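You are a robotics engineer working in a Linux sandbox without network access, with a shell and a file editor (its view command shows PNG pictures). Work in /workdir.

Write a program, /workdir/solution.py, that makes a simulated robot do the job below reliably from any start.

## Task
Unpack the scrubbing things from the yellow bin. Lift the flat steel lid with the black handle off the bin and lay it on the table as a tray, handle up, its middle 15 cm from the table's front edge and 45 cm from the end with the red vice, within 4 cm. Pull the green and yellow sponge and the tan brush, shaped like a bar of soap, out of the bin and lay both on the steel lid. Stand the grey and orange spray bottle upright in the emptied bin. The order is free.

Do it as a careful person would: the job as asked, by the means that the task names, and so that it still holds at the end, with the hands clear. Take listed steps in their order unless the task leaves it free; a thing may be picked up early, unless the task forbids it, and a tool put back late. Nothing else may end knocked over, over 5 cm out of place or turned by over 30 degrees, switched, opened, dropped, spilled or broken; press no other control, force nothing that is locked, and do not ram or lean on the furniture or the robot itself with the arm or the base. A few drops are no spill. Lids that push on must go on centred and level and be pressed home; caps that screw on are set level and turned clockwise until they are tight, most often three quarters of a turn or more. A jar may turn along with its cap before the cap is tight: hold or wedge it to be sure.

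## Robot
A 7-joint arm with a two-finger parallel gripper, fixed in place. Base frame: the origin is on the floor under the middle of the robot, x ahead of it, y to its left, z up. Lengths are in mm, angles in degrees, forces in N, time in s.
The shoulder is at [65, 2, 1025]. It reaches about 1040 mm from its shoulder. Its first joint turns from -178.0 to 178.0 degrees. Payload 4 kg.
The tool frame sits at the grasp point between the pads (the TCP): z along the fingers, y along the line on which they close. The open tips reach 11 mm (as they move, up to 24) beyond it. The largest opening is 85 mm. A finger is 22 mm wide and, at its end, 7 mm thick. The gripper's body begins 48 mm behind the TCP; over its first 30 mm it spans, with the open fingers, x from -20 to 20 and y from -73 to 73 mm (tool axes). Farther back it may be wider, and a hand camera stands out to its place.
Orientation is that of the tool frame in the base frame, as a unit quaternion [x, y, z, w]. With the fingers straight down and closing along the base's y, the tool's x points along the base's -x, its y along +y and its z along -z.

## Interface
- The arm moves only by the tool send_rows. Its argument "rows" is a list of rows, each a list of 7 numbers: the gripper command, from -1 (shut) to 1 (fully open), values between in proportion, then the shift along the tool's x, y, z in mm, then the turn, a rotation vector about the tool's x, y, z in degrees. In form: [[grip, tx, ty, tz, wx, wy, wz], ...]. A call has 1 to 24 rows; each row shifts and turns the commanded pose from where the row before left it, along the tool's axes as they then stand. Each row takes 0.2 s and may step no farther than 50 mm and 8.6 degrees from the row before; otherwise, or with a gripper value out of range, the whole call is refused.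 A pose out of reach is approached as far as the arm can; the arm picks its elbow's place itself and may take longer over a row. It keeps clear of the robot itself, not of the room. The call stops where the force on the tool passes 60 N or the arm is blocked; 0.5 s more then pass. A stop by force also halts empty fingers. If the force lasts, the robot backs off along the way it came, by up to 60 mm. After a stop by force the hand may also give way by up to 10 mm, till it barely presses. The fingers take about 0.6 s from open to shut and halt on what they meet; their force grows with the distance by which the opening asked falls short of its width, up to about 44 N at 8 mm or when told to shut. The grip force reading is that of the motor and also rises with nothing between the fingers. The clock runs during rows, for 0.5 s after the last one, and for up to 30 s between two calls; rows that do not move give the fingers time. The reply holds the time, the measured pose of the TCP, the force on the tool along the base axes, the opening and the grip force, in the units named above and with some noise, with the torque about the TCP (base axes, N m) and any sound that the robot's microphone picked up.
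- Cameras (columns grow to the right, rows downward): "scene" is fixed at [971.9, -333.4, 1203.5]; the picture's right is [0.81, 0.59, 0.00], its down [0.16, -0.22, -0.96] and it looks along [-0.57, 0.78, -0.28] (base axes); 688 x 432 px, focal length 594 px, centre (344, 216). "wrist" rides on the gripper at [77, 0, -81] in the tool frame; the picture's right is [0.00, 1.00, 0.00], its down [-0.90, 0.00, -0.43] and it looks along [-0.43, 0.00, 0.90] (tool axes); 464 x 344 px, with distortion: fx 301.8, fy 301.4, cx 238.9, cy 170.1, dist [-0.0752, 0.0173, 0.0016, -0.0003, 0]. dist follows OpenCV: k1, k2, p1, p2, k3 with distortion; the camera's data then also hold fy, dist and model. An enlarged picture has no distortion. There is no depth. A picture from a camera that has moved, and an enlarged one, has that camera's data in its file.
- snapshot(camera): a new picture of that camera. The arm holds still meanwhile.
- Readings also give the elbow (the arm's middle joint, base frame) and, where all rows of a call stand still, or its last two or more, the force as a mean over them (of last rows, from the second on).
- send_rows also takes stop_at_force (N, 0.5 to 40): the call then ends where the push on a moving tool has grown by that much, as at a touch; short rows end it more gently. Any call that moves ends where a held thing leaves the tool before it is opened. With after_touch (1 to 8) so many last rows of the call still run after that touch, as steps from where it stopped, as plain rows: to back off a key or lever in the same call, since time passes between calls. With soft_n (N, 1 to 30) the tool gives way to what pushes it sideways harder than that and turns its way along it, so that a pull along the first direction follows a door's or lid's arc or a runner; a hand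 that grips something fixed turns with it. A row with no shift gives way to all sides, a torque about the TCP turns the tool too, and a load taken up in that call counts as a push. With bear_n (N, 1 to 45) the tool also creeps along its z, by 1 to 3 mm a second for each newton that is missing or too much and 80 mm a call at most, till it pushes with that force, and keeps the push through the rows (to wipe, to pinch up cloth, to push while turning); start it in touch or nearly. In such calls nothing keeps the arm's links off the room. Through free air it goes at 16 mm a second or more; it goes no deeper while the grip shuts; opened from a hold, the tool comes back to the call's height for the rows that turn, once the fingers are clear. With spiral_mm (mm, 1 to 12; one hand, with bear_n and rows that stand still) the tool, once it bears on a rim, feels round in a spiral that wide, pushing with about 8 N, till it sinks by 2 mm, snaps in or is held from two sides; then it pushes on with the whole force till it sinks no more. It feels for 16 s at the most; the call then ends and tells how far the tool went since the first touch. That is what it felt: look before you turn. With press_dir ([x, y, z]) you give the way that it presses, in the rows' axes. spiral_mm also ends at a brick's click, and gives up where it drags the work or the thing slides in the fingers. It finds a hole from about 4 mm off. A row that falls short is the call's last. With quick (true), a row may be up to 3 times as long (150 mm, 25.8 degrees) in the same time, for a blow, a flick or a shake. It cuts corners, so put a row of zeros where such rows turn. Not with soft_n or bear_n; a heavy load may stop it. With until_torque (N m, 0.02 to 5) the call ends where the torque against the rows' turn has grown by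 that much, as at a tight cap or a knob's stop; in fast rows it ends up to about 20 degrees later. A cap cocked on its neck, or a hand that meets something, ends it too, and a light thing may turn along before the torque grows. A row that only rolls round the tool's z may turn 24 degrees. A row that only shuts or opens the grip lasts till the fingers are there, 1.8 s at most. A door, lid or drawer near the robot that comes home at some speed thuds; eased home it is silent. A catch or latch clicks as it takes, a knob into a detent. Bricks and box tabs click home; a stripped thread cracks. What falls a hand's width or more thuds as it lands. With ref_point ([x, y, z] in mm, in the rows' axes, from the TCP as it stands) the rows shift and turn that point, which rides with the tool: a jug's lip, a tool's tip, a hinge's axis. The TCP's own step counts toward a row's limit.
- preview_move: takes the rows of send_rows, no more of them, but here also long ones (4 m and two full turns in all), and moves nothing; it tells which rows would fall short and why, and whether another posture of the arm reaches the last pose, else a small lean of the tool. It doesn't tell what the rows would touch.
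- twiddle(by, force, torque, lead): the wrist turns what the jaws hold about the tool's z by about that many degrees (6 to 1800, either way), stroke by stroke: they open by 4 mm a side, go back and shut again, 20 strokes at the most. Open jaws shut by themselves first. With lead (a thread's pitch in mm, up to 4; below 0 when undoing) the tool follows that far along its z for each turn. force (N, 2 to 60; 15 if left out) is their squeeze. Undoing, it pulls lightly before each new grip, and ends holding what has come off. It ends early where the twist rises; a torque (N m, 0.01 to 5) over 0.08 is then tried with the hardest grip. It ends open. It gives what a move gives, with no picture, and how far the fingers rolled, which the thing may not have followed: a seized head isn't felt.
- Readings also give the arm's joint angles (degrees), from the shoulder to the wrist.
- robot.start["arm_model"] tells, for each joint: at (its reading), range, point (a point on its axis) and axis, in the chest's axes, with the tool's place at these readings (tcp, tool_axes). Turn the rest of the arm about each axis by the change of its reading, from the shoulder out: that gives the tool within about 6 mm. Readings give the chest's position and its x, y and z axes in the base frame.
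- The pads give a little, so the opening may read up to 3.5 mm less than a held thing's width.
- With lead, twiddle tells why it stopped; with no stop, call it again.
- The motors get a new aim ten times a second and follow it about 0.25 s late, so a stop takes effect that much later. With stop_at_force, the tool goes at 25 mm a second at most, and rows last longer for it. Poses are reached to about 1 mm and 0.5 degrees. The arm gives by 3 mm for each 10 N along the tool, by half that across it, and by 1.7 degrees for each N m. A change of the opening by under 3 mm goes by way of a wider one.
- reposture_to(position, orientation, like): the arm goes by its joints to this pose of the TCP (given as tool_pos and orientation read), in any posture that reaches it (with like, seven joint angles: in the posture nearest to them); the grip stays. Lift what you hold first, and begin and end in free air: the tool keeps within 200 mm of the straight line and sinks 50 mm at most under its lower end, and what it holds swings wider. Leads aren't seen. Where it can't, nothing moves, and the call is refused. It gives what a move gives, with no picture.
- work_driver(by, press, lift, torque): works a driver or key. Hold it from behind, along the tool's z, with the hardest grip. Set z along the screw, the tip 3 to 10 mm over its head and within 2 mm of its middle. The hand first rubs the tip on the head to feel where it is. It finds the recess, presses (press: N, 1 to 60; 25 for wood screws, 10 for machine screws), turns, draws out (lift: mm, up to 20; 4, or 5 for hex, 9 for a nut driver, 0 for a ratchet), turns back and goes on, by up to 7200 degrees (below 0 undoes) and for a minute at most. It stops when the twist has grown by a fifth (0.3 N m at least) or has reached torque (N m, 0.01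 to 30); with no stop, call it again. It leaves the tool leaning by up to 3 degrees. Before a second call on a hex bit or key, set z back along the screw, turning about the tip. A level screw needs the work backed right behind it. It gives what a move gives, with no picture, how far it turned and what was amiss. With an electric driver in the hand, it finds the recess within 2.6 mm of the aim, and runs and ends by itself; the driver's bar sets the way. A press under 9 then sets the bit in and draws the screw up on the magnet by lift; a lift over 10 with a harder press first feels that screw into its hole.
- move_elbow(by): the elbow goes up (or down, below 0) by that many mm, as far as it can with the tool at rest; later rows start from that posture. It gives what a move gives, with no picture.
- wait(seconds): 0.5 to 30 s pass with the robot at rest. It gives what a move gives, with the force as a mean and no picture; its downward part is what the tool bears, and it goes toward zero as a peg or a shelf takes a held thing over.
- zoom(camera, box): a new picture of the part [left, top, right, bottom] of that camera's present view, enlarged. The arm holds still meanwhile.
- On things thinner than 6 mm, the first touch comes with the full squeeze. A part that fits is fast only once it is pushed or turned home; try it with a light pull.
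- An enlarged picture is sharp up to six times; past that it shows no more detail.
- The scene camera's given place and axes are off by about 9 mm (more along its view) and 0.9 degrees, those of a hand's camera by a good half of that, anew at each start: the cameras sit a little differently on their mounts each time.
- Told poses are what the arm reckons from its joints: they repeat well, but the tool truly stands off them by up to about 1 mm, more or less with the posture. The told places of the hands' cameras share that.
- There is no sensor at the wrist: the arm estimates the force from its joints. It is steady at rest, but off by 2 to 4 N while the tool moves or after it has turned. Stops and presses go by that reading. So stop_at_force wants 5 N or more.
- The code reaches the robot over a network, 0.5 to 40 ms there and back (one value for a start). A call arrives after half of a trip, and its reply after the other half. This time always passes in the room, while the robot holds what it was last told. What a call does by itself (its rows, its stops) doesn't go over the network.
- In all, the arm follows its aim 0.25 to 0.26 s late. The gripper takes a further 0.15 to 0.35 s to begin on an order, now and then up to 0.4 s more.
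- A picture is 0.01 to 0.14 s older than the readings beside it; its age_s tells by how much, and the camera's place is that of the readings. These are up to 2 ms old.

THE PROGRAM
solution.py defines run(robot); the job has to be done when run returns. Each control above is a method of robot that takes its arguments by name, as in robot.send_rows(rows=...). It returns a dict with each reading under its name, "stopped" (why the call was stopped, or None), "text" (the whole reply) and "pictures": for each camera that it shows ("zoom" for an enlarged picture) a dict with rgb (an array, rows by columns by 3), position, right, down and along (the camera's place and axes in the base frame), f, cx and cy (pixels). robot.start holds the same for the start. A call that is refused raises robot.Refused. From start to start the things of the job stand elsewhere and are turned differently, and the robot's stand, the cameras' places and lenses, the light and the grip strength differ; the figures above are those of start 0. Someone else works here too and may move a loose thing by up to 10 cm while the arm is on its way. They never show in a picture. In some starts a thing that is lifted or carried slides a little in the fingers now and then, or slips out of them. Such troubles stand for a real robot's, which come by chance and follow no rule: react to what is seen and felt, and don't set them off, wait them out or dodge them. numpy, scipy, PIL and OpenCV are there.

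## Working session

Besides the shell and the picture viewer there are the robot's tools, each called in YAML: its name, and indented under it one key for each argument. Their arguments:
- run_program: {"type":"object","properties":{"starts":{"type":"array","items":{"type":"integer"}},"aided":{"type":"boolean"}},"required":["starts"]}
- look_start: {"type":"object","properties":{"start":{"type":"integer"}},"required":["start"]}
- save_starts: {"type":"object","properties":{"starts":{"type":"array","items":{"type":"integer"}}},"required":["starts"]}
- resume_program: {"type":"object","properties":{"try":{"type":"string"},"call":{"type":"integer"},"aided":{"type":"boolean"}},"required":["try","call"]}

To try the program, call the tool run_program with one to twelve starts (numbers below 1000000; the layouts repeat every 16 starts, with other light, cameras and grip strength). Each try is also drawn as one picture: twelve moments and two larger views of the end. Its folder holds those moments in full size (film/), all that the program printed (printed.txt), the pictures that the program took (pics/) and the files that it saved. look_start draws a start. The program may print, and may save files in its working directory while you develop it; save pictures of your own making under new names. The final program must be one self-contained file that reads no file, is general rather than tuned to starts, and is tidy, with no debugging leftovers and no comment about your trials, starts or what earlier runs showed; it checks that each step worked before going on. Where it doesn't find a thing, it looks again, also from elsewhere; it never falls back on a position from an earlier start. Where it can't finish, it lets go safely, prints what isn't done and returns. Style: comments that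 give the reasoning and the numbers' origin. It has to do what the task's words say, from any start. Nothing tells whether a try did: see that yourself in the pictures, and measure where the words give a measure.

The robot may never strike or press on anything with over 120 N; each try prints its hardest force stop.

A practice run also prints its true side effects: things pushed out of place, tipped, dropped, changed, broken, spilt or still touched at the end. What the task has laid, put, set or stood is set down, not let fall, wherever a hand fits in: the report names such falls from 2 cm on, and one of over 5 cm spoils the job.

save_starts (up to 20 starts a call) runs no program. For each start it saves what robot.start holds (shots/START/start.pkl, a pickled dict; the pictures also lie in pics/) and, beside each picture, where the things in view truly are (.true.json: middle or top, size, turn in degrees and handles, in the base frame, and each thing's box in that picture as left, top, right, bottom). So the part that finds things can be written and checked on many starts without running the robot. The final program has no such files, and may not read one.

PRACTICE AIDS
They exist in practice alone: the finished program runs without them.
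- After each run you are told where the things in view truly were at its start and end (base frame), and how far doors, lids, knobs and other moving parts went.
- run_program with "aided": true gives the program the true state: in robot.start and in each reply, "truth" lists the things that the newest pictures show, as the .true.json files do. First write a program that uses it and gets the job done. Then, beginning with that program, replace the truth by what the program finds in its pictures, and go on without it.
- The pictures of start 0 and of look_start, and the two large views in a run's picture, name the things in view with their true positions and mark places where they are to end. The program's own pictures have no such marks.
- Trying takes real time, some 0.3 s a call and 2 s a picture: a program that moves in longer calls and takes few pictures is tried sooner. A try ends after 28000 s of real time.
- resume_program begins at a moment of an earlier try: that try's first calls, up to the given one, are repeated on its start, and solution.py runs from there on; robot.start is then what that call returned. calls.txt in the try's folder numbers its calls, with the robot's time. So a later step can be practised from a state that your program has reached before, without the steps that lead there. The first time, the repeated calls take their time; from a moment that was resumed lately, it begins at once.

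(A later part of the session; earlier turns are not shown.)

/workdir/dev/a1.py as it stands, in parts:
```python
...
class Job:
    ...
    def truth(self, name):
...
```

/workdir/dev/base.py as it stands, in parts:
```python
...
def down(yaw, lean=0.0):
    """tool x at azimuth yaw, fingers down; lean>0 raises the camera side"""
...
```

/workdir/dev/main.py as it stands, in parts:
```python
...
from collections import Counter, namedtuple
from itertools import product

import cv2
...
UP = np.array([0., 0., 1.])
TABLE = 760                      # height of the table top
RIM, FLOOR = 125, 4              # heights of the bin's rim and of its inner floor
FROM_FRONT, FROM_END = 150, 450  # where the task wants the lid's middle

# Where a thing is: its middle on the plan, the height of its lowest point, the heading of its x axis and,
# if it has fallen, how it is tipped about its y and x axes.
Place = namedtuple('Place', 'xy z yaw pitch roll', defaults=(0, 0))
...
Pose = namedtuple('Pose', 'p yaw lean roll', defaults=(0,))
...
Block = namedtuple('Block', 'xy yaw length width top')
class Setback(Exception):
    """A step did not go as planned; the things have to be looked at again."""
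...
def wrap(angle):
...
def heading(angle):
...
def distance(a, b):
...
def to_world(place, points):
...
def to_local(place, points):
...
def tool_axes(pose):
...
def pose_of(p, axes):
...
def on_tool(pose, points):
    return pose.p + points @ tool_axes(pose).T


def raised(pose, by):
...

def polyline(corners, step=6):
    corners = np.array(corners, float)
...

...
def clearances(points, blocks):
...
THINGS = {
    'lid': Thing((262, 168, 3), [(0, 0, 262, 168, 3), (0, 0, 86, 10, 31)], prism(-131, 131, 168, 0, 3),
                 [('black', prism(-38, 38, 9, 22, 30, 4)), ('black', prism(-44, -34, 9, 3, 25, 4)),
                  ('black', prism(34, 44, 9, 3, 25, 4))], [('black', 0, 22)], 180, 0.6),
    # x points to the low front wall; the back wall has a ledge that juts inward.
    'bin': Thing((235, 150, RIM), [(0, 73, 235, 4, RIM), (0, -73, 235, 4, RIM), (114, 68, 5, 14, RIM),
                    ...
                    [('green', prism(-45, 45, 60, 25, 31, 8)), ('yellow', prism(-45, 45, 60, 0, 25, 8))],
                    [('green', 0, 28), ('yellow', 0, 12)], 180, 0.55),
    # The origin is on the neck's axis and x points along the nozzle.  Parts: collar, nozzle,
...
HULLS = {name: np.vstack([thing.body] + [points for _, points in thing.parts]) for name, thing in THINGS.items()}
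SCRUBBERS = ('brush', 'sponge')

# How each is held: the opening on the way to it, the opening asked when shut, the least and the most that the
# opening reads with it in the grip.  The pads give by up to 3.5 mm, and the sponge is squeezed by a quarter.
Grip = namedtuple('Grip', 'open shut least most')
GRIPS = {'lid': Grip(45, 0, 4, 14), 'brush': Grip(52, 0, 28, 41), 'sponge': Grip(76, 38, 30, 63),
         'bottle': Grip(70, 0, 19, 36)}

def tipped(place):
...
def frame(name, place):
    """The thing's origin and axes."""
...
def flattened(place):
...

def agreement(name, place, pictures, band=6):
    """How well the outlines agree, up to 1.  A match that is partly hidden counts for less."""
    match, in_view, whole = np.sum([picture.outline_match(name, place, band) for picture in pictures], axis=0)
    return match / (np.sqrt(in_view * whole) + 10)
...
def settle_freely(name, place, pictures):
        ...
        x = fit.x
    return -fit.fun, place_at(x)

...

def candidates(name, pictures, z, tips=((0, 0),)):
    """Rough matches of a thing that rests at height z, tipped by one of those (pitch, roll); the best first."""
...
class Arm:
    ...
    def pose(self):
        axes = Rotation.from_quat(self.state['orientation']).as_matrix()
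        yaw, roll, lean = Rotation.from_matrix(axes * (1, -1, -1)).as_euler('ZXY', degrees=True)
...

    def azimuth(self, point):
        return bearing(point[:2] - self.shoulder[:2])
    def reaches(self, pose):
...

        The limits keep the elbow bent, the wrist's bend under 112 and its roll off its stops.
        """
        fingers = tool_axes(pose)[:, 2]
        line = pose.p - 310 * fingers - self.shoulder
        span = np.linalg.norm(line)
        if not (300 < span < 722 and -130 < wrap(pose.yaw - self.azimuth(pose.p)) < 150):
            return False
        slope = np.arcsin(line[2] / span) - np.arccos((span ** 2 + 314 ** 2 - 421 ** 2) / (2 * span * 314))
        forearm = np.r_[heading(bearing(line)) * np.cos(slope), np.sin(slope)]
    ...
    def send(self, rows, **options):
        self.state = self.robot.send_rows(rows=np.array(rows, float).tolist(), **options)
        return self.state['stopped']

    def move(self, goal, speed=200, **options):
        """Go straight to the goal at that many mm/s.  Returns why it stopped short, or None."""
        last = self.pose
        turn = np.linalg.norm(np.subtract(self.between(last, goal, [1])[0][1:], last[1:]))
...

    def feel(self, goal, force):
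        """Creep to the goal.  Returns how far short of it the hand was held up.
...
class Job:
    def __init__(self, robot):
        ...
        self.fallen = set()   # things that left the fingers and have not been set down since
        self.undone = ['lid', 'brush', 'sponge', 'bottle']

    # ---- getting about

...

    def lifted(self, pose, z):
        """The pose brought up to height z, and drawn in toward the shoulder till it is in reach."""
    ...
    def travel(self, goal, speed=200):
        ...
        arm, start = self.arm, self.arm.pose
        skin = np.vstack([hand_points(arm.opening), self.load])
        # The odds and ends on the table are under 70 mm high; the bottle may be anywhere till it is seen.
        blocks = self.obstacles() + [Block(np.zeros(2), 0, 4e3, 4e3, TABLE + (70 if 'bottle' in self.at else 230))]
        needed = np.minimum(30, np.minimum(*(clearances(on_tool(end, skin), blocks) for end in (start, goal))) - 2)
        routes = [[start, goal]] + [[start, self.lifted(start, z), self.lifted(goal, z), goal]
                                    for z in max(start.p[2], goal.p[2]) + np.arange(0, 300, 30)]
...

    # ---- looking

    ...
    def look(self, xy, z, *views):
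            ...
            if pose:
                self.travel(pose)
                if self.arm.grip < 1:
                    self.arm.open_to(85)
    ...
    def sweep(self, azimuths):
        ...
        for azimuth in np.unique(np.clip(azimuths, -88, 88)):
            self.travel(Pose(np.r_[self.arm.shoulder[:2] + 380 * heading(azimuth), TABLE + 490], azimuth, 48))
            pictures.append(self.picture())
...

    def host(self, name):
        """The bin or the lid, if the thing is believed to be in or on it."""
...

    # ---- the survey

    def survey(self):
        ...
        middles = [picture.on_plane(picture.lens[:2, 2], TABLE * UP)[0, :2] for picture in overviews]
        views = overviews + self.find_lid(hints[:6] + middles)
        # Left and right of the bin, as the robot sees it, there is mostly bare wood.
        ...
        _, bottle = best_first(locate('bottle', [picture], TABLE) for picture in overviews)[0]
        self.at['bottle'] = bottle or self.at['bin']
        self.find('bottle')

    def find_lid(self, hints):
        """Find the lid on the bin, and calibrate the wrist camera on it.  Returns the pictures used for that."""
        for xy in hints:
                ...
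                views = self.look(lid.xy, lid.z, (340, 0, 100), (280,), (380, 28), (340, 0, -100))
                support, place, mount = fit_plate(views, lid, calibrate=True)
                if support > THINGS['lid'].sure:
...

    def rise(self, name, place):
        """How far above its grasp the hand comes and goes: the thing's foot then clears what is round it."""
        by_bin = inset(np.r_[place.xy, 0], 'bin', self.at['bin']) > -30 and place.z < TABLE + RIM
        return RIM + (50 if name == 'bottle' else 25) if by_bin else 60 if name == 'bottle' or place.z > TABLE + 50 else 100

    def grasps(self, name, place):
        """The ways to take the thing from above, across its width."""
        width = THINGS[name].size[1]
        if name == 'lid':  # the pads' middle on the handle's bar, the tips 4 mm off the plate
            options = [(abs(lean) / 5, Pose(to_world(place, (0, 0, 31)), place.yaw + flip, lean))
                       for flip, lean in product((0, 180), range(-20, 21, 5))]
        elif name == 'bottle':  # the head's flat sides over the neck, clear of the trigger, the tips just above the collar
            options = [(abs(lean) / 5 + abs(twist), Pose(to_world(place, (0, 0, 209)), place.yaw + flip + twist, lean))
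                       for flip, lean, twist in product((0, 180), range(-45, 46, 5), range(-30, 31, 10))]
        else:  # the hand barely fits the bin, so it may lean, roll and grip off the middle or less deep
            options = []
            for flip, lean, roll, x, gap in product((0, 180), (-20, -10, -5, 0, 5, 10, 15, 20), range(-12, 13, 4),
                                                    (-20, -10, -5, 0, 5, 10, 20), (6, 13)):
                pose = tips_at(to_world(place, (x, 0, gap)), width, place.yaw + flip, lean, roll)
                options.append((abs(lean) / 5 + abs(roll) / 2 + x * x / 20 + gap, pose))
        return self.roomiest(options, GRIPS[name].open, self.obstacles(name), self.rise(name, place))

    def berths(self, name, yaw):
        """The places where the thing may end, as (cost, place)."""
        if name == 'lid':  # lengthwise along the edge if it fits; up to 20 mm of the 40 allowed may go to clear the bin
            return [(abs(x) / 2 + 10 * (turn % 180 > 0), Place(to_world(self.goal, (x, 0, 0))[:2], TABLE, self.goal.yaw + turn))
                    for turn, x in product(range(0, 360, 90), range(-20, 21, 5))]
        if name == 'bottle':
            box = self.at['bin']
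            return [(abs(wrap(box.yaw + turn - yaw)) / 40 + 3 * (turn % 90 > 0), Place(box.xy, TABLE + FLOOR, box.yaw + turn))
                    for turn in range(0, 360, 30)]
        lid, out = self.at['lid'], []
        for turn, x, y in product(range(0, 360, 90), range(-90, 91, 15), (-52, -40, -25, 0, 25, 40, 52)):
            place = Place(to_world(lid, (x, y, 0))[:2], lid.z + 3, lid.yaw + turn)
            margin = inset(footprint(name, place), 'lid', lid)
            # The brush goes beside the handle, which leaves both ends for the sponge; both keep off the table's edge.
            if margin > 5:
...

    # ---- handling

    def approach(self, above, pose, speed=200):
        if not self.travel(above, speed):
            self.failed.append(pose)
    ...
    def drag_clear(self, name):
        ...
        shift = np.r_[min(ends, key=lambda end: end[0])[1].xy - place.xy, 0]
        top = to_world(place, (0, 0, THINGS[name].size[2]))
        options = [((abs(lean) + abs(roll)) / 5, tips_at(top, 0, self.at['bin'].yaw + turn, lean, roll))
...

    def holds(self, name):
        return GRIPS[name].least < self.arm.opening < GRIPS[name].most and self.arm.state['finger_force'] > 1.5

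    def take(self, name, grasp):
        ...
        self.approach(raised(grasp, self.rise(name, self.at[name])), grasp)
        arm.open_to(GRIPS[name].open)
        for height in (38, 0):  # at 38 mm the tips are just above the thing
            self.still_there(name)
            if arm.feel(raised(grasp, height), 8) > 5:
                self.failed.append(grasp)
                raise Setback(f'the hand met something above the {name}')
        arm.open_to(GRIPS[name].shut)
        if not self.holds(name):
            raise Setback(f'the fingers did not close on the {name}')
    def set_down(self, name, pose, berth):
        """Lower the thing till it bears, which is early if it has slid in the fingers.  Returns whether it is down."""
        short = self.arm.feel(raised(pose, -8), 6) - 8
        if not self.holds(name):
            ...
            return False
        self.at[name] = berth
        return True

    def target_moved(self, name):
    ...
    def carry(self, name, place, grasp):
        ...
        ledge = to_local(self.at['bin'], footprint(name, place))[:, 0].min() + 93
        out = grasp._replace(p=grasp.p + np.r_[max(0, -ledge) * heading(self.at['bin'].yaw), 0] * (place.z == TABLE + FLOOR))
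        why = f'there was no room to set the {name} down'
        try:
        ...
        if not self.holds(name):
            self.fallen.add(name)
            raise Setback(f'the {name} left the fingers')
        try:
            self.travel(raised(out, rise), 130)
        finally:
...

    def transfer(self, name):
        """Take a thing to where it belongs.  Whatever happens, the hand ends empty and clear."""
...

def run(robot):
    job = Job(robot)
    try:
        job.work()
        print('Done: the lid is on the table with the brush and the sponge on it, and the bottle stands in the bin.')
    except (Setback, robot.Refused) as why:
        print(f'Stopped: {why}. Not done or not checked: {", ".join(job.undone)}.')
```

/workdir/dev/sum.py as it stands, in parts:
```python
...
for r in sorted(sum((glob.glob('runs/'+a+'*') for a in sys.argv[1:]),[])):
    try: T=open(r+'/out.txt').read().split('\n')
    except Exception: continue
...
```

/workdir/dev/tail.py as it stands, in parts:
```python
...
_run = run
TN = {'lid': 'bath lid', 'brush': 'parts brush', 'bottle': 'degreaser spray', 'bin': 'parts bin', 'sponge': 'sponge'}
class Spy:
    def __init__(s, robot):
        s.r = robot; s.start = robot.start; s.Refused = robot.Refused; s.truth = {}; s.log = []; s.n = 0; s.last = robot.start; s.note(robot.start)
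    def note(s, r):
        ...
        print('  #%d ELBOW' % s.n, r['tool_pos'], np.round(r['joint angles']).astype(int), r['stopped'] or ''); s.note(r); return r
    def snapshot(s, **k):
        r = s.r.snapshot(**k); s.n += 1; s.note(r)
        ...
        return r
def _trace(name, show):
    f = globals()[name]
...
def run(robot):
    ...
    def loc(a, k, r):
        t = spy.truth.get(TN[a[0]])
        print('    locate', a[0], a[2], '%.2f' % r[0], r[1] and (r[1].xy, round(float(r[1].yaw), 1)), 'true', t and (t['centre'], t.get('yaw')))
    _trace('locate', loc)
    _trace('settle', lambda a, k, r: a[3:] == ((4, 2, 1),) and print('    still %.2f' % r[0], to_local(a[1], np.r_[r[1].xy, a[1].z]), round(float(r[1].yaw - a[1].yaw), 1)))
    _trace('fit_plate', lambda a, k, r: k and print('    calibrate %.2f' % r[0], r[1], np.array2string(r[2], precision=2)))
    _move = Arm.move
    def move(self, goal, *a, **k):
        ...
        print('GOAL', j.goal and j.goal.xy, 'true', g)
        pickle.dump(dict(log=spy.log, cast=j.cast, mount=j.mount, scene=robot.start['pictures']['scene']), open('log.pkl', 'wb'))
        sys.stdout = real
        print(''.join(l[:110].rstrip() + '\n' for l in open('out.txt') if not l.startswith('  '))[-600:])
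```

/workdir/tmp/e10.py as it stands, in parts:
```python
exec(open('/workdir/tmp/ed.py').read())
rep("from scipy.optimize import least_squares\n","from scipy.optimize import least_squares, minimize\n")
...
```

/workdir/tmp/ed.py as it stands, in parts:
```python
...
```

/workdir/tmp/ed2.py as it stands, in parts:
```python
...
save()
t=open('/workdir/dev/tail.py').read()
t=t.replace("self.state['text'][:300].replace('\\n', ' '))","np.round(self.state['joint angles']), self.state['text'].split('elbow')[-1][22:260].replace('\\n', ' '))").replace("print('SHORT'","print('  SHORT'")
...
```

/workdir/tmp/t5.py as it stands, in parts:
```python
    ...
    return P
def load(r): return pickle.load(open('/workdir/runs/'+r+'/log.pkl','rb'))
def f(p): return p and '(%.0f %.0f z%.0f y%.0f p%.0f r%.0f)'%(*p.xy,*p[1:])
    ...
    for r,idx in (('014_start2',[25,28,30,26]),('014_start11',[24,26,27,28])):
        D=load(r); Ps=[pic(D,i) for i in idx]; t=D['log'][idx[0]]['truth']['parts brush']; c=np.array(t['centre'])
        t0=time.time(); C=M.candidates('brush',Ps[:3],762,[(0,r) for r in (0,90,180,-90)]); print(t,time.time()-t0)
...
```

View /workdir/tmp/a.png

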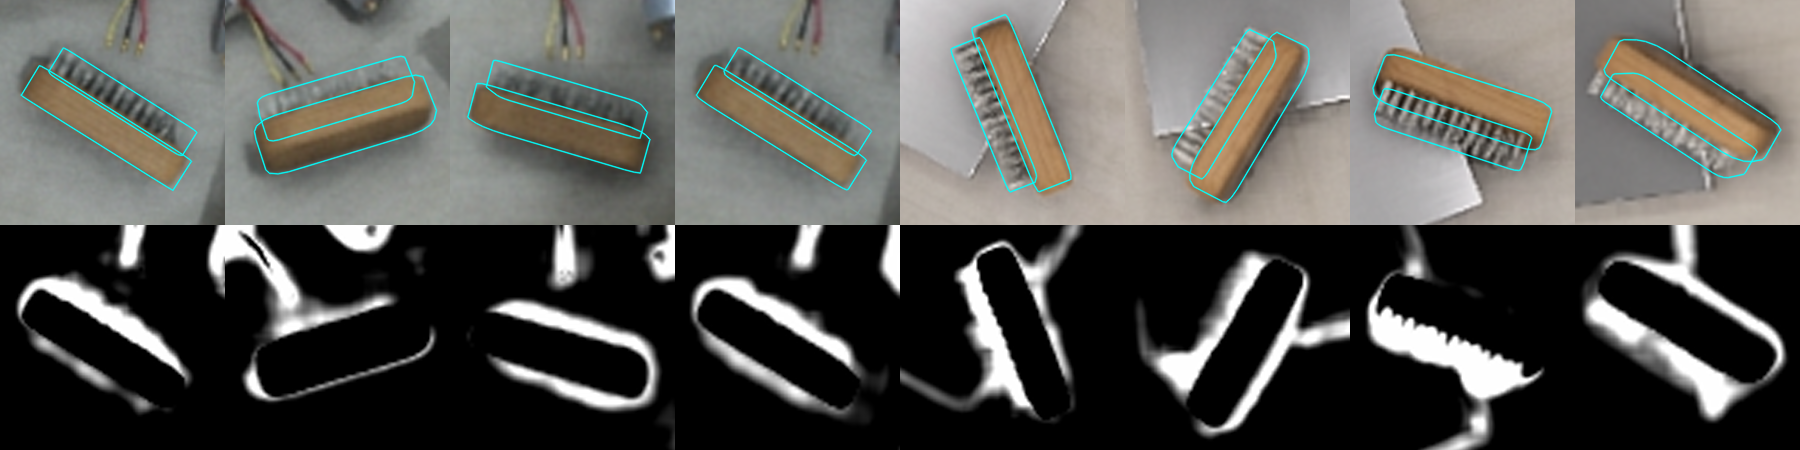

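```bash
cd /workdir && cat > tmp/e11.py <<'E'
exec(open('/workdir/tmp/ed.py').read())
rep("""def polyline(""","""def backed(pose, by):
    return pose._replace(p=on_tool(pose, (0, 0, -by)))


def polyline(""")
rep("    return pose.p + points @ tool_axes(pose).T","    return pose.p + np.asarray(points) @ tool_axes(pose).T")
rep("""SCRUBBERS = ('brush', 'sponge')
""","""SCRUBBERS = ('brush', 'sponge')
ORDER = ('lid', *SCRUBBERS, 'bottle')
# The (pitch, roll) from which the search for a fallen thing starts; a fit makes up the 25 degrees between them.
TIPS = {'bin': [(0, 0)], 'lid': list(product((-35, 0, 35), (-45, 0, 45))),
        'bottle': list(product((-60, -30, 0, 30, 60), range(-90, 91, 30))),
        **dict.fromkeys(SCRUBBERS, list(product((-45, 0, 45), (0, 90, 180, -90))))}
""")
rep("""

def agreement(""","""
    def share_in_view(self, name, place):
        _, in_view, whole = self.outline_match(name, place, 6)
        return in_view / (whole + 1)


def agreement(""")
rep("    return -fit.fun, place_at(x)","    return -fit.fun, place_at(np.r_[x[:3], wrap(x[3:])])")
cut("""        axes = Rotation.from_quat(self.state['orientation'])""","    def azimuth(","""        return pose_of(np.array(self.state['tool_pos']), Rotation.from_quat(self.state['orientation']).as_matrix())

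""")
rep("""        The limits keep the elbow bent, the wrist's bend under 112 and its roll off its stops.
""","""        The limits keep the elbow bent, the wrist ahead of the robot's body, its bend under 112 and its
        roll off its stops.
""")
rep("""        span = np.linalg.norm(line)
        if not (300 < span < 722 and -130 < wrap(pose.yaw - self.azimuth(pose.p)) < 150):
            return False
""","""        span, azimuth = np.linalg.norm(line), self.azimuth(pose.p)
        ahead = line[:2] @ heading(azimuth) > 100 and (line[0] > -10 or abs(line[1]) > 350)
        if not (ahead and 300 < span < 718 and -130 < wrap(pose.yaw - azimuth) < 150):
            return False
""")
rep("""        self.state = self.robot.send_rows(rows=np.array(rows, float).tolist(), **options)
        return self.state['stopped']
""","""        try:
            self.state = self.robot.send_rows(rows=np.array(rows, float).tolist(), **options)
        except self.robot.Refused as why:
            raise Setback(f'the move was refused ({why})') from why
        return self.state['stopped']
""")
rep("""    def feel(self""","""    def swing_home(self, z):
        \"\"\"Go by the joints to a pose at height z with the elbow on top.  The hand may sink by 50 mm on the way.\"\"\"
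        azimuth = float(np.clip(self.azimuth(self.pose.p), -60, 60))
        home = Pose(np.r_[self.shoulder[:2] + 520 * heading(azimuth), z], azimuth, 18)
        with suppress(self.robot.Refused):  # nothing has moved then
            self.state = self.robot.reposture_to(position=home.p.tolist(), like=[azimuth, 15, 0, 80, 0, 70, 0],
                                                 orientation=Rotation.from_matrix(tool_axes(home)).as_quat().tolist())

    def feel(self""")
rep("from itertools import product\n","from contextlib import suppress\nfrom itertools import product, takewhile\n")
rep("""        self.undone = ['lid', 'brush', 'sponge', 'bottle']

    # ---- getting about""","""        self.grip = None      # how the thing in hand is held
        self.tries = Counter()
        self.undone = list(ORDER)

    # ---- getting about""")
cut("        routes = [[start, goal]]","    # ---- looking",'''        # A load also rises late or sinks early where it can, as it is safest low down.
        level_parts = [(0, 1)] + [(0, 0.5), (0, 0.7), (0.3, 1), (0.5, 1)] * bool(len(self.load))
        routes = [[start, goal]] + [[start, *(self.lifted(q, z) for q in arm.between(start, goal, shares)), goal]
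                                    for z in max(start.p[2], goal.p[2]) + np.arange(0, 300, 30) for shares in level_parts]

        def cost(route):
            legs = list(zip(route, route[1:]))
            way = [q for a, b in legs for q in arm.between(a, b, np.linspace(0, 1, 20))]
            shortfall = (needed - clearances(np.array([on_tool(q, skin) for q in way]), blocks)).max()
            return max(0, shortfall) + sum(distance(a.p, b.p) * (a.p[2] + b.p[2] - 2 * TABLE) for a, b in legs) / 1e5

        return all(arm.is_at(pose, 3) or arm.go(pose, speed) for pose in min(routes, key=cost)[1:])

    def unwind(self):
        """Left to itself, the elbow can drift till the arm is in its own way.  Reset it, well above the bottle."""
        self.travel(self.lifted(self.arm.pose, TABLE + 380))
        if self.arm.pose.p[2] > TABLE + 340:
            self.arm.swing_home(TABLE + 380)

    def get_to(self, pose):
        """Travel with the hand empty, if need be from a fresh posture."""
        if self.travel(pose):
            return True
        self.unwind()
        return self.travel(pose)

    def viewpoint(self, target, away, slant=0, turn=0):
        """A pose from which the camera sees the target from about that far, slanting off the vertical.

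        The camera sits at (77, 0, -81).  The middle of its view above the fingers is 18 degrees off their line.
        """
        azimuth, skin, blocks = self.arm.azimuth(target), hand_points(85), self.obstacles()
        sight = np.r_[-heading(18)[1], 0, heading(18)[0]]

        def cost(steeper, inward, aside, farther):
            return abs(steeper) + inward / 8 + abs(aside) / 2.5 + farther / 4

        options = product(range(-slant // 2, 49 - slant, 4), (0, 30, 60, 90), range(-100, 101, 20), (0, 60))
        for steeper, inward, aside, farther in sorted(options, key=lambda option: cost(*option)):
            pose = Pose(np.zeros(3), azimuth + turn + aside, 18 + slant + steeper)
            camera = on_tool(pose, (away + farther) * sight + (77, 0, -81))
            pose = pose._replace(p=target - camera - np.r_[inward * heading(azimuth), 0])
            if self.arm.reaches(pose) and clearances(on_tool(pose, skin), blocks).min() > 25:
                return pose
        return None

''')
rep("""                self.travel(pose)
                if self.arm.grip < 1:""","""                self.get_to(pose)
                if self.arm.grip < 1:""")
rep("            self.travel(Pose(np.r_[self.arm.shoulder[:2] + 380","            self.get_to(Pose(np.r_[self.arm.shoulder[:2] + 380")
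cut("    def host(","    # ---- the survey",'''    def host(self, name, place=None):
        """The bin or the lid, if the thing, where it is believed to be or at that place, is in or on it."""
        point = np.r_[(place or self.at[name]).xy, 0]
        return next((other for other in ('bin', 'lid') if name not in ('bin', 'lid') and other in self.at
                     and inset(point, other, self.at[other]) > 0), None)

    def levels(self, name):
        """The heights at which to look for the thing's foot.  Table, lid and bin floor are within 4 mm."""
        return {'bin': [TABLE], 'lid': [TABLE + RIM, TABLE]}.get(name, [TABLE + 2])

    def grounded(self, name, place):
        """The place with the thing lying flat on what is under it."""
        on_rim = name == 'lid' and place.z > TABLE + RIM / 2
        return flattened(place)._replace(z=TABLE + {'bin': FLOOR, 'lid': 3, None: RIM * on_rim}[self.host(name, place)])

    def hide_walls(self, name, place, pictures):
        if name not in ('bin', 'lid'):
            for picture in pictures:
                picture.hide_walls(self.at['bin'], np.r_[place.xy, place.z])

    def spot(self, name, pictures):
        """Take the thing's place from the pictures, if they show it lying flat."""
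        score, place = best_first(locate(name, pictures, z, self.at.get(name)) for z in self.levels(name))[0]
        if score < THINGS[name].sure:
            return False
        if name == 'bottle' and refine(name, place, pictures, free=True)[0] > score + BETTER:
            return False
        self.at[name] = self.grounded(name, place)
        return True

    def close_look(self, name, place):
        if name == 'bottle':  # from above, its head hides the rest
            pictures = self.look(place.xy, TABLE + 170, (330, 35, 35), (330, 35, -35))
        else:  # from straight above, the bin's low front looks much like its back
            pictures = self.look(place.xy, TABLE + 70, *[(420, 32)] * (name == 'bin'), (400,))
        self.hide_walls(name, place, pictures)
        return pictures

    def examine(self, name, rough):
        """Take the thing's place, however it lies, from three close views, if they show it."""
        slant = 34 if name in ('bottle', 'bin') else 20  # the steeper views see more of the bin's floor
        z = (rough.z + 2 * bounds(name, rough).top) / 3
        pictures = self.look(rough.xy, z, (360, slant, 55), (360, slant, -55), (360,))
        self.hide_walls(name, rough, pictures)
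        pictures = [picture for picture in pictures if picture.share_in_view(name, rough) > 0.3]
        if len(pictures) < 2:
            return False
        starts = [rough] + [place for z in self.levels(name) for _, place in candidates(name, pictures, z, TIPS[name])[:4]]
        free_score, aslant = best_first(refine(name, start, pictures, name != 'bin') for start in starts)[0]
        score, flat = best_first(refine(name, self.grounded(name, start), pictures) for start in starts + [aslant])[0]
        if max(score, free_score) < THINGS[name].sure:
            return False
        self.at[name] = aslant if free_score > score + BETTER else flat
        return True

    def search(self, name):
        """Look round where the thing was, at the bin and the lid, then over the whole table.  Examine what may be it."""
        def views():
            for point in [self.at[other].xy for other in (name, 'bin', 'lid') if other in self.at]:
                for view in ((480, 0, 0), (450, 25, 50), (450, 25, -50)):
                    yield self.look(point, TABLE + 70, view)
            for azimuth in self.arm.azimuth(self.at[name].xy) + np.array([0, -30, -60, 30, 60]):
                yield self.sweep([azimuth])

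        examined = []
        for pictures in views():
            hints = best_first(hint for z in self.levels(name) for hint in candidates(name, pictures, z, TIPS[name]))
            for score, rough in hints[:4]:
                if score > 0.6 * THINGS[name].sure and all(distance(rough.xy, xy) > 40 for xy in examined):
                    examined.append(rough.xy)
                    if self.examine(name, rough):
                        return
        self.tries[name] += 3  # such a search is worth one repeat only
        raise Setback(f'the {name} is not to be seen')

    def find(self, name):
        """Look at the thing from close by, and search for it if it has fallen or gone."""
        in_bin = self.host(name) == 'bin'
        if in_bin or name in self.fallen:
            self.find('bin')
        aim = self.at[name in SCRUBBERS and self.host(name) or name]
        for _ in range(0 if name in self.fallen else 2):
            pictures = self.close_look(name, aim)
            if not self.spot(name, pictures):
                break
            if distance(aim.xy, self.at[name].xy) < 100:  # else it was seen too far aside
                for other in set(SCRUBBERS) - self.fallen - {name}:
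                    if in_bin and name in SCRUBBERS and other in self.at and self.host(other) == 'bin':
                        self.spot(other, pictures)
                return
            aim = self.at[name]
        self.search(name)

    def still_there(self, name):
        """From the hand's present place, check that the thing has not been moved."""
        picture, believed = self.picture(), self.at[name]
        self.hide_walls(name, believed, [picture])
        if picture.share_in_view(name, believed) < 0.25:  # too little shows to tell; the guarded move and the grip will
            return
        score, place = settle(name, believed, [picture], (4, 2, 1))
        x, y, _ = abs(to_local(believed, np.r_[place.xy, 0]))
        if score < 0.15 or x > 14 or y > 7 or abs(place.yaw - believed.yaw) > 9:
            raise Setback(f'the {name} is no longer where it was seen')

''')
rep("""FROM_FRONT, FROM_END = 150, 450  # where the task wants the lid's middle
""","""FROM_FRONT, FROM_END = 150, 450  # where the task wants the lid's middle
BETTER = 0.07                    # a tilted match, having more freedom, has to beat a flat one by this much
""")
rep("fit_plate(views, lid, calibrate=True)","fit_plate(views, lid, CALIBRATING)")
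rep("""        self.at['bottle'] = bottle or self.at['bin']
""","""        self.at['bottle'] = bottle or self.at['bin']._replace(xy=middles[0])
""")
cut("    def rise(self","    def berths(",'''    def rise(self, name, place):
        """How far above its grasp the hand comes and goes: the thing's foot then clears what is round it."""
        if place.z < TABLE + RIM - 20 and inset(np.r_[place.xy, 0], 'bin', self.at['bin']) > -30:
            return RIM + (45 if name == 'bottle' else 30)
        return 60 if name == 'bottle' or place.z > TABLE + 50 else 100

    def grasps(self, name, place):
        """The ways to take the thing from above, across its width."""
        options, blocks = [], self.obstacles(name)
        if name in SCRUBBERS:  # the hand barely fits the bin, so it may lean, roll and grip off the middle or less deep
            size = bounds(name, flattened(place))
            origin, axes = frame(name, place)
            foot = origin + axes[:, 2] * THINGS[name].size[2] / 2 - UP * (size.top - place.z) / 2
            for flip, lean, roll, x, gap in product((0, 180), (-20, -10, -5, 0, 5, 10, 15, 20), range(-12, 13, 4),
                                                    (-20, -10, -5, 0, 5, 10, 20), (6, 13)):
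                pose = tips_at(foot + x * axes[:, 0] + gap * UP, size.width, place.yaw + flip, lean, roll)
                options.append((abs(lean) / 5 + abs(roll) / 2 + x * x / 20 + gap, pose))
        else:
            upright = place._replace(pitch=0, roll=0)
            if name == 'lid':  # the pads' middle on the handle's bar, the tips 4 mm off the plate
                holds = [(0, Pose(to_world(upright, (0, 0, 31)), place.yaw + flip, lean))
                         for flip, lean in product((0, 180), range(-20, 21, 5))]
            else:  # the head's flat sides over the neck, clear of the trigger, the tips just above the collar
                holds = [(abs(twist), Pose(to_world(upright, (0, 0, 209)), place.yaw + flip + twist, lean))
                         for flip, lean, twist in product((0, 180), range(-45, 46, 5), range(-30, 31, 10))]
            if name == 'bottle' and tipped(place):  # or the neck from the side, under the trigger's tip
                holds += [(abs(lean) / 3 - 15, backed(Pose(to_world(upright, (0, 0, 145)), place.yaw + turn, side * lean), 7))
                          for turn, side, lean in product((70, 90, 110, 250, 270, 290), (-1, 1), range(55, 91, 5))]
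                blocks.append(Block(place.xy, 0, 600, 600, TABLE - 3))
            for cost, hold in holds:
                pose = moved(name, hold, upright, place)
                if abs(pose.roll) < 50:
                    options.append((cost + abs(pose.lean) / 5 + abs(pose.roll) / 2, pose))
        return self.roomiest(options, self.grip.open, blocks, self.rise(name, place))

''')
cut("    def berths(","    # ---- handling",'''    def berths(self, name, place):
        """The places where the thing may end, as (cost, place)."""
        if name == 'lid':  # lengthwise along the edge if it fits; up to 20 mm of the 40 allowed may go to clear the bin
            return [(abs(x) / 2 + 10 * (turn % 180 > 0), Place(to_world(self.goal, (x, 0, 0))[:2], TABLE, self.goal.yaw + turn))
                    for turn, x in product(range(0, 360, 90), range(-20, 21, 5))]
        if name == 'bottle':
            box = self.at['bin']
            return [(abs(wrap(box.yaw + turn - place.yaw)) / 40 + 3 * (turn % 90 > 0), Place(box.xy, TABLE + FLOOR, box.yaw + turn))
                    for turn in range(0, 360, 30)]
        lid, out = self.at['lid'], []
        pitch = place.pitch - np.clip(place.pitch, -40, 40)  # as much as the wrist can take out
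        for turn, x, y in product(range(0, 360, 90), range(-90, 91, 15), (-52, -40, -25, 0, 25, 40, 52)):
            berth = Place(to_world(lid, (x, y, 0))[:2], lid.z + 3, lid.yaw + turn, pitch, place.roll)
            margin = inset(footprint(name, berth), 'lid', lid)
            # The brush goes beside the handle, which leaves both ends for the sponge; both keep off the table's edge.
            if margin > 5:
                out.append((max(0, 14 - margin) ** 2 / 4 + abs(wrap(berth.yaw - place.yaw)) / 90 + abs(x) / 5 * (name == 'brush')
                            + to_local(self.goal, np.r_[berth.xy, 0])[1] / 25, berth))
        return out

    def set_downs(self, name, place, grasp):
        """The poses from which a thing, taken at that place with that grasp, can be let go where it belongs."""
        if name in SCRUBBERS:  # they align with the pads, which are held level for letting go
            place = place._replace(roll=flattened(place).roll)
        options = []
        for cost, berth in self.berths(name, place):
            blocks = [block for block in self.obstacles(name) if block.top > berth.z + 1]
            room = clearances(footprint(name, berth), blocks).min()
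            if room > 4:
                options.append((cost + max(0, 18 - room) ** 2 / 4, moved(name, grasp, place, berth)._replace(roll=0), berth))
        if not options:
            return []
        blocks = [block for block in self.obstacles(name) if block.top > TABLE + FLOOR + 1]
        ranked = self.roomiest(options, self.grip.open, blocks, self.rise(name, options[0][2]))
        return [(pose, berth) for _, room, pose, berth in ranked if room > 1]

    def way_up(self, place):
        """Poses that raise the fallen bottle about its foot, which may slide and turn to suit the arm, and its end place."""
        foot, axes = frame('bottle', place)
        in_bin = inset(foot, 'bin', self.at['bin']) > 0
        # The foot rolls over its edge, 26 mm from its middle.
        middle = self.at['bin'].xy if in_bin else foot[:2] - 26 * axes[:2, 2]
        shifts = [np.zeros(2)] + [by * heading(a) for by in (40, 80, 120) for a in range(0, 360, 45) if not in_bin]
        skin, blocks = hand_points(self.grip.open), [block for block in self.obstacles('bottle') if block.top > TABLE + 5]
        ends = [(np.linalg.norm(shift) / 5 + abs(turn) / 10, Place(middle + shift, TABLE, place.yaw + turn))
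                for shift, turn in product(shifts, range(-150, 151, 30))]
        ends = [(cost, end) for cost, end in ends if clearances(footprint('bottle', end), blocks).min() > 8
                and to_local(self.goal, np.r_[end.xy, 0])[1] < FROM_FRONT - 60]
        grasps = [(cost, grasp) for cost, room, grasp in self.grasps('bottle', place) if room > 1][:20]
        for (_, grasp), (_, end) in sorted(product(grasps, ends), key=lambda pair: pair[0][0] + pair[1][0]):
            way = [grasp]
            for share in np.linspace(0.1, 1, 7):
                stage = anchored('bottle', (0, 0, 0), foot + share * (np.r_[end.xy, 0] - foot),
                                 *(place[2:] + share * np.subtract(end[2:], place[2:])))
                way.append(moved('bottle', grasp, place, stage._replace(z=place.z + 3)))
            if all(map(self.arm.reaches, way + [backed(way[-1], 70)])):
                if min(clearances(on_tool(pose, skin), blocks).min() for pose in way[2:]) > 6:
                    return way, end
        raise Setback('there is no way to stand the bottle up')

''')
rep("""    def approach(self, above, pose, speed=200):
        if not self.travel(above, speed):""","""    def approach(self, above, pose):
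        if not self.get_to(above):""")
rep("top = to_world(place, (0, 0, THINGS[name].size[2]))","top = np.r_[place.xy, bounds(name, place).top]")
rep("return GRIPS[name].least < self.arm.opening < GRIPS[name].most and","return self.grip.least < self.arm.opening < self.grip.most and")
s=s.replace("def holds(self, name)","def holds(self)").replace("self.holds(name)","self.holds()")
s=s.replace("arm.open_to(GRIPS[name].open)","arm.open_to(self.grip.open)").replace("arm.open_to(GRIPS[name].shut)","arm.open_to(self.grip.shut)")
rep("""            if arm.feel(raised(grasp, height), 8) > 5:
""","""            # Among the odds and ends where it may have fallen, a shallower grip has to do.
            if arm.feel(raised(grasp, height), 8) > (11 if name in self.fallen and name in SCRUBBERS else 5):
""")
rep("""        short = self.arm.feel(raised(pose, -8), 6) - 8""","""        short = self.arm.feel(raised(pose, -12), 6) - 12""")
rep("""        self.at[name] = berth
        return True""","""        self.at[name] = berth
        self.fallen.discard(name)
        return True""")
rep("""        out = grasp._replace(p=grasp.p + np.r_[max(0, -ledge) * heading(self.at['bin'].yaw), 0] * (place.z == TABLE + FLOOR))
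""","""        shift = max(0, -ledge) if self.host(name, place) == 'bin' else 0
        out = grasp._replace(p=grasp.p + np.r_[shift * heading(self.at['bin'].yaw), 0])
""")
cut("    def transfer(","def run(robot)",'''    def stand_up(self):
        """Stand the fallen bottle up where it lies; if the arm gives out, lay it down again."""
        arm, place = self.arm, self.at['bottle']
        way, end = self.way_up(place)
        try:
            self.take('bottle', way[0])
            self.fallen.add('bottle')
            gone = list(takewhile(lambda pose: arm.go(pose, 70), way))
            if len(gone) < len(way):
                self.failed.append(way[0])
                for pose in reversed(gone):
                    arm.go(pose, 70)
                raise Setback('the arm does not reach to stand the bottle up')
            arm.feel(raised(way[-1], TABLE - place.z - 12), 6)
            self.at['bottle'] = end
        finally:
            arm.open_to(self.grip.open)
            arm.move(backed(arm.pose, 70), 70)  # out from under the head

    def transfer(self, name):
        """Take a thing to where it belongs.  Whatever happens, the hand ends empty and clear."""
        arm, place = self.arm, self.at[name]
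        riders = {other: self.at[other] for other in SCRUBBERS
                  if name == 'lid' and other in self.at and self.host(other) == 'lid'}
        grasps = self.grasps(name, place)
        for other in riders:
            del self.at[other]
        grasp = next((pose for _, room, pose in grasps[:150] if room > 1 and self.set_downs(name, place, pose)), None)
        try:
            if grasp:
                self.take(name, grasp)
                solid = np.vstack([footprint(name, Place(np.zeros(2), 0, 0)), HULLS[name]])
                self.load = (on_thing(name, place, solid) - grasp.p) @ tool_axes(grasp)
                del self.at[name]
                self.carry(name, place, grasp)
            elif name in SCRUBBERS:
                self.drag_clear(name)
            else:
                raise Setback(f'there is no way to take the {name} to its place')
        finally:
            self.load = np.zeros((0, 3))
            self.at.setdefault(name, place._replace(xy=arm.pose.p[:2]))
            for other, rider in riders.items():
                self.at[other] = rider._replace(xy=self.at['lid'].xy)
            if grasp:
                arm.open_to(self.grip.open)
            # Straight up, till the tips are 30 mm above the bottle, or above the bin's rim.
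            top = TABLE + (230 if name == 'bottle' else RIM + 30 * (name == 'lid')) + 50
            arm.move(raised(arm.pose, max(0, top - arm.pose.p[2])), 100)

    # ---- the rounds

    def in_place(self, name):
        """Look whether the thing is where the task wants it."""
        if name == 'bottle' and self.host(name) != 'bin':
            self.find('bin')
        self.find(name)
        place = self.at[name]
        if name == 'lid':
            return not tipped(place) and place.z == TABLE and distance(place.xy, self.goal.xy) < 28
        if name == 'bottle':
            return not tipped(place) and self.host(name) == 'bin'
        return (not place.pitch and self.host(name) == 'lid'
                and inset(footprint(name, place), 'lid', self.at['lid']) > -3)

    def one_round(self):
        """Check the things in their order and move the first that needs it.  Returns whether there was one.

        Each gets eight tries.  Without the lid in place the rest cannot be done.
        """
        self.undone = list(ORDER)
        for name in ORDER:
            if self.tries[name] > 8 or name != 'lid' and 'lid' in self.undone:
                continue
            self.tries[name] += 1
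            # What has fallen into its place is set down properly all the same, if that can be done.
            if self.in_place(name) and (name not in self.fallen or self.tries[name] > 6):
                self.tries[name] -= 1
                self.undone.remove(name)
            elif self.tries[name] <= 8:
                self.grip = grip_for(name, self.at[name])
                if name == 'bottle' and tipped(self.at[name]):
                    self.stand_up()
                else:
                    self.transfer(name)
                return True
        return False

    def work(self):
        self.survey()
        for name in SCRUBBERS:
            self.at[name] = self.at['bin']._replace(z=TABLE + FLOOR)
        while True:
            try:
                if not self.one_round():
                    return
            except Setback as why:
                print(f'Looking again: {why}.')
                with suppress(Setback):
                    self.unwind()


''')
cut("def run(robot)","        print(f'Stopped","""def run(robot):
    job = Job(robot)
    try:
        job.work()
    except (Setback, robot.Refused) as why:
""")
s=s[:s.index("        print(f'Stopped")]+"""        print(f'Stopped: {why}.')
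    if job.undone:
        print(f'Not in place, or not seen to be: {", ".join(job.undone)}.')
    else:
        print('Done: the lid is on the table with the brush and the sponge on it, and the bottle stands in the bin.')
"""
save()
E
python3 tmp/e11.py && python3 -m pyflakes dev/main.py; python3 -c "import sys; sys.path.insert(0,'dev'); import main"; wc -l dev/main.py
```

```text
1343 dev/main.py
python3.13: No module named pyflakes
```

```bash
cd /workdir && cat > tmp/e12.py <<'E'
exec(open('/workdir/tmp/ed.py').read())
rep("""    def lifted(self""","""    def hazards(self):
        \"\"\"The odds and ends on the table are under 70 mm high; the bottle may be anywhere till it is seen.\"\"\"
        return self.obstacles() + [Block(np.zeros(2), 0, 4e3, 4e3, TABLE + (70 if self.bottle_seen else 230))]

    def lifted(self""")
rep("""        skin = np.vstack([hand_points(arm.opening), self.load])
        # The odds and ends on the table are under 70 mm high; the bottle may be anywhere till it is seen.
        blocks = self.obstacles() + [Block(np.zeros(2), 0, 4e3, 4e3, TABLE + (70 if 'bottle' in self.at else 230))]
""","""        skin, blocks = np.vstack([hand_points(arm.opening), self.load]), self.hazards()
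""")
rep("hand_points(85), self.obstacles()","hand_points(85), self.hazards()")
rep("range(-100, 101, 20), (0, 60))","range(-100, 101, 20), (0, 60, 120))")
rep("""        self.grip = None ""","""        self.bottle_seen = False
        self.grip = None """)
rep("""        self.find('bottle')

    def find_lid""","""        self.find('bottle')
        self.bottle_seen = True

    def find_lid""")
rep("""            self.fallen.add(name)
            raise Setback(f'the {name} left the fingers')
        try:""","""            self.fallen.add(name)
            self.bottle_seen &= name != 'bottle'
            raise Setback(f'the {name} left the fingers')
        try:""")
rep("""        if name == 'bottle':
            return not tipped(place) and""","""        if name == 'bottle':
            self.bottle_seen = True
            return not tipped(place) and""")
save()
t=open('/workdir/dev/tail.py').read()
t=t.replace("""    def snapshot(s""","""    def reposture_to(s, **k):
        try: r = s.last = s.r.reposture_to(**k)
        except s.Refused as e: print('  REFUSED', e); raise
        s.n += 1; print('  #%d REPOSTURE' % s.n, r['tool_pos'], np.round(r['joint angles']).astype(int), r['stopped'] or ''); s.note(r); return r
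    def snapshot(s""")
t=t.replace("""(r[1].xy, round(float(r[1].yaw), 1)), 'true'""","""fp(r[1]), 'true'""")
t=t.replace("def _trace(","""def fp(p): return p and '(%.0f %.0f z%.0f y%.0f p%.0f r%.0f)' % (*p.xy, *p[1:])
def _trace(""")
t=t.replace("""lambda a, k, r: k and print('    calibrate""","""lambda a, k, r: len(a[2]) > 7 and print('    calibrate""")
t=t.replace("""    _move = Arm.move""","""    _trace('refine', lambda a, k, r: (k or a[3:] == (True,)) and print('    free', a[0], '%.2f' % r[0], fp(r[1])))
    _ex = Job.examine
    def examine(self, name, rough):
        n = len(spy.log); r = _ex(self, name, rough); t = spy.truth.get(TN[name]); spy.exams.append((name, rough, n, len(spy.log), dict(self.at)))
        print('EXAM', name, fp(rough), r and fp(self.at[name]), 'true', t and (*map(int, t['centre']), t.get('yaw'), t.get('tilt')))
        return r
    Job.examine = examine
    _move = Arm.move""")
t=t.replace("s.truth = {};","s.truth = {}; s.exams = [];")
t=t.replace("pickle.dump(dict(log=spy.log,","pickle.dump(dict(exams=[(n, tuple(r), a, b, {k: tuple(v) for k, v in at.items()}) for n, r, a, b, at in spy.exams], log=spy.log,")
t=t.replace("if not l.startswith('  '))[-600:])","if not l.startswith(('  ', 'EXAM', 'DROP')))[-400:])")
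open('/workdir/dev/tail.py','w').write(t)
E
python3 tmp/e12.py; cat > dev/drop.py <<'E'

# ======================= development only: let things go on purpose, to practise picking them up
_deliver = Job.deliver
def deliver(self, name, place, grasp):
    arm = self.arm
    if not hasattr(self, 'rng'):
        self.rng = np.random.default_rng(SEED + int(self.robot.start['pictures']['scene']['rgb'].sum())); self.home = {}
    rng = self.rng; self.home.setdefault(name, place.xy)
    if DROPS.get(name, 0) <= 0: return _deliver(self, name, place, grasp)
    DROPS[name] -= 1
    a, b = self.home[name], self.at['bin'].xy if name == 'bottle' else self.goal.xy
    share = rng.uniform(*{'bottle': (0.35, 0.95), 'lid': (0.05, 0.7)}.get(name, (-0.1, 1)))
    z = TABLE + {'lid': 215, 'bottle': 209 + 165}.get(name, 190)
    t = {'lid': 8, 'bottle': 25}.get(name, 55)
    xy = a + share * (b - a) + rng.normal(0, 12, 2)
    for _ in range(100):
        pose = Pose(np.r_[xy, z], arm.pose.yaw + rng.uniform(-40, 40), rng.uniform(-t, t) * 0.6, rng.uniform(-t, t))
        if arm.reaches(pose) and clearances(on_tool(pose, hand_points(85)), self.obstacles()).min() > 10: break
    else: pose = Pose(np.r_[xy, z], arm.azimuth(xy), 0)
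    self.travel(pose, 130)
    print('DROP', name, round(share, 2), pose)
    arm.open_to(85); arm.send([[1, 0, 0, 0, 0, 0, 0]] * 5)
    raise Setback('let go on purpose')
Job.deliver = deliver
_round = Job.one_round
def one_round(self):
    for name in ORDER:
        if DROPS.get(name, 0) != self.__dict__.setdefault('left', dict(DROPS)).get(name, 0):
            self.left[name] = DROPS[name]; self.tries[name] = 0; self.failed = []
    return _round(self)
Job.one_round = one_round
E
cat > dev/build.sh <<'E'
#!/bin/bash
cd /workdir
if [ "$1" = clean ]; then cp dev/main.py solution.py; else cat dev/main.py dev/tail.py > solution.py; fi
if [ "$1" = drop ]; then echo "SEED = $2; DROPS = dict($3)" >> solution.py; cat dev/drop.py >> solution.py; fi
python3 -c "import ast;ast.parse(open('/workdir/solution.py').read())" && wc -l solution.py
E
cat > tmp/t6.py <<'E'
# regression of the ordinary looks on logged pictures
import sys,glob,collections
sys.path.insert(0,'/workdir/tmp')
from t5 import *
TN = {'lid': 'bath lid', 'brush': 'parts brush', 'bottle': 'degreaser spray', 'bin': 'parts bin', 'sponge': 'sponge'}
for r in sys.argv[1:]:
    D=load(r); lines=open('/workdir/runs/'+r+'/out.txt').read().split('\n'); last=[]; out=collections.defaultdict(list); used=False
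    for l in lines:
        w=l.split()
        if len(w)>2 and w[1]=='pic':
            if used: last=[]; used=False
            last.append(int(w[2]))
        elif w and w[0]=='locate':
            used=True; name=w[1]; z=float(w[2]); old=float(w[3]); i=last[-1]
            if 'find' not in D['log'][i]['who'] or 'find_lid' in D['log'][i]['who'] or name=='bin' or old<0.2: continue
            idx=last[-2:] if name=='bottle' else last[-1:]
            Ps=[pic(D,k) for k in idx]; T=D['log'][i]['truth']; t=T.get(TN[name]); b=T['parts bin']
            if name=='lid' and abs(t['centre'][2]-16-z)>10: continue
            if name!='lid':
                for P in Ps: P.hide_walls(M.Place(np.array(b['centre'][:2]),760,b['yaw']-90),np.array(t['centre']))
            s,p=M.locate(name,Ps,z)
            c=np.array(t['centre'][:2])-(7*M.heading(t['yaw']+180) if name=='bottle' else 0)
            txt='%.2f>%.2f/%.0f'%(old,s,M.distance(c,p.xy))
            if name=='bottle':
                s2,p2=M.refine(name,p,Ps,True); txt+='+%.2f(%.0f,%.0f)'%(s2-s,p2.pitch,p2.roll)
            if txt not in out[name]: out[name].append(txt.replace('0.','.'))
    print(r[4:],' | '.join(k[:3]+' '+' '.join(v[:1]+v[-2:]) for k,v in out.items()),flush=True)
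E
(python3 tmp/t6.py 012_start0 012_start4 012_start8 013_start1 013_start3 013_start5 013_start6 > tmp/o1.txt 2>&1 &  python3 tmp/t6.py 013_start7 013_start9 013_start10 014_start12 014_start14 014_start15 014_start18 014_start26 > tmp/o2.txt 2>&1; wait); cat tmp/o1.txt tmp/o2.txt
```

```text
start0 bot .45>.45/4+.02(0,1) .45>.45/4+.02(-0,1) .31>.31/1+.06(-4,1) | lid .96>.95/2 .85>.90/3 .86>.91/3 | bru .83>.82/2 .89>.85/3 .89>.86/3 | spo .95>.95/3 .87>.67/1 .80>.77/2
start4 bot .36>.36/6+.02(-3,1) .35>.35/5+.02(-3,1) .29>.29/1+.08(-3,4) | lid .97>1.00/0 .93>.96/1 .92>.97/1 | bru .82>.81/2 .83>.79/1 .83>.79/1 | spo .97>.97/2 .88>.76/2 .87>.75/2
start8 bot .50>.50/3+.01(0,-0) .49>.49/3+.01(0,-0) .37>.37/1+.06(-1,3) | lid .96>.93/2 .89>.92/2 .88>.91/2 | bru .84>.83/2 .88>.84/2 .90>.86/2 | spo .86>.74/2 .84>.65/1 .76>.73/1
start1 bot .39>.39/2+.02(1,-2) .38>.38/1+.02(1,-2) .32>.32/3+.05(0,-4) | lid .96>.95/1 .91>.85/1 .88>.88/1 | bru .80>.79/1 .89>.86/1 .89>.86/1 | spo .93>.93/2 .92>.79/1 .92>.79/1
start3 bot .46>.46/2+.05(-0,-2) .46>.46/2+.05(-0,-2) .29>.29/2+.06(-5,0) | lid .99>1.00/0 .87>.87/1 .88>.88/1 | bru .85>.85/1 .90>.87/1 .90>.87/1 | spo .96>.96/0 .89>.77/1 .83>.80/1
start5 bot .43>.43/4+.01(-1,0) .42>.42/3+.01(-1,0) .38>.38/0+.07(-1,4) | lid .98>.98/1 .93>.15/323 .94>.96/2 | bru .81>.80/1 .85>.82/2 .85>.82/2 | spo .95>.95/1 .88>.66/2 .87>.65/2
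start6 bot .41>.41/5+.03(-1,1) .42>.42/6+.02(-1,1) .32>.32/1+.07(-3,3) | lid 1.00>1.00/1 .99>.99/0 1.00>.99/1 | bru .84>.83/1 .85>.82/1 .85>.82/0 | spo .97>.97/1 .84>.69/1 .84>.69/0
start7 bot .48>.48/1+.04(-1,1) .46>.46/0+.04(-0,0) .34>.34/1+.05(0,3) | lid 1.00>.99/1 .88>.88/2 .88>.88/2 | bru .83>.82/1 .84>.81/2 .85>.81/1 | spo .97>.97/2 .91>.78/1 .84>.83/0
start9 bot .51>.51/2+.04(-0,0) .50>.50/2+.04(-0,-0) .40>.40/2+.07(-1,4) | lid .99>.99/0 .88>.87/0 .88>.83/2 | bru .82>.81/0 .91>.88/1 .92>.89/1 | spo .89>.74/2 .83>.64/2 .76>.74/1
start10 bot .43>.43/2+.02(-1,1) .38>.38/0+.03(-1,1) .33>.33/2+.06(-4,2) | lid .99>.99/1 .90>.90/1 .88>.90/1 | bru .78>.78/3 .90>.87/1 .92>.89/1 | spo .90>.91/3 .81>.65/2 .77>.75/1
start12 bot .51>.51/2+.03(-0,0) .51>.51/2+.02(-0,0) .39>.39/2+.08(-1,4) | lid 1.00>1.00/1 .91>.91/1 .91>.91/1 | bru .87>.87/3 .92>.90/2 .92>.89/2 | spo .96>.81/1 .78>.75/1 .82>.66/1
start14 bot .43>.42/3+.03(-0,-0) .43>.43/3+.03(-0,-0) .32>.31/3+.05(-3,3) | lid .99>.99/2 .81>.80/1 .88>.83/1 | bru .81>.80/1 .92>.90/2 .92>.89/2 | spo .94>.93/2 .86>.67/2 .85>.67/2
start15 bot .44>.44/1+.03(-0,1) .44>.44/1+.03(-0,1) .35>.35/1+.07(-1,-5) | lid 1.00>1.00/2 .86>.88/2 .87>.88/2 | bru .81>.80/4 .88>.85/3 .87>.84/3 | spo .94>.93/2 .85>.66/3 .83>.80/3
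start18 bot .42>.42/3+.02(-0,1) .40>.40/3+.02(-0,1) .31>.31/2+.06(-3,4) | lid .99>.98/1 .78>.77/1 .79>.80/1 | bru .85>.83/1 .88>.85/1 .88>.84/0 | spo .96>.96/0 .91>.76/1 .80>.78/2
start26 bot .42>.42/4+.03(-2,1) .41>.41/2+.02(-1,0) .32>.32/1+.06(-4,0) | lid .96>.96/2 .80>.82/0 .85>.81/0 | bru .81>.80/0 .92>.89/0 .92>.90/1 | spo .91>.79/1 .84>.66/0 .79>.76/1
```

```bash
cd /workdir && cat > tmp/e13.py <<'E'
exec(open('/workdir/tmp/ed.py').read())
rep("""BETTER = 0.07                    # a tilted match, having more freedom, has to beat a flat one by this much
""","")
rep("""def candidates(""",'''def truly_aslant(name, free, flat):
    """Whether the free match is to be believed over the flat one.  It always fits a little better."""
    (free_score, aslant), (score, level) = free, flat
    tilt = abs(wrap(np.subtract(aslant[3:], level[3:]))).max()
    higher = np.subtract(*(on_thing(name, place, THINGS[name].parts[0][1].mean(0))[2] for place in (aslant, level)))
    return score < THINGS[name].sure or free_score > score + 0.04 and (tilt > 10 or higher > 7)


def candidates(''')
rep("refine(name, place, pictures, free=True)[0] > score + BETTER:","truly_aslant(name, refine(name, place, pictures, free=True), (score, place)):")
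cut("        free_score, aslant = best_first(refine","        return True\n\n    def search","""        free = best_first(refine(name, start, pictures, name != 'bin') for start in starts)[0]
        flat = best_first(refine(name, self.grounded(name, start), pictures) for start in starts + [free[1]])[0]
        if max(free[0], flat[0]) < THINGS[name].sure:
            return False
        self.at[name] = free[1] if truly_aslant(name, free, flat) else self.grounded(name, flat[1])
""")
rep("('yellow', 0, 12)], 180, 0.55)","('yellow', 0, 12)], 180, 0.5)")
save()
E
python3 tmp/e13.py; dev/build.sh drop 1 "brush=4, bottle=3"
```

```text
1462 solution.py
```

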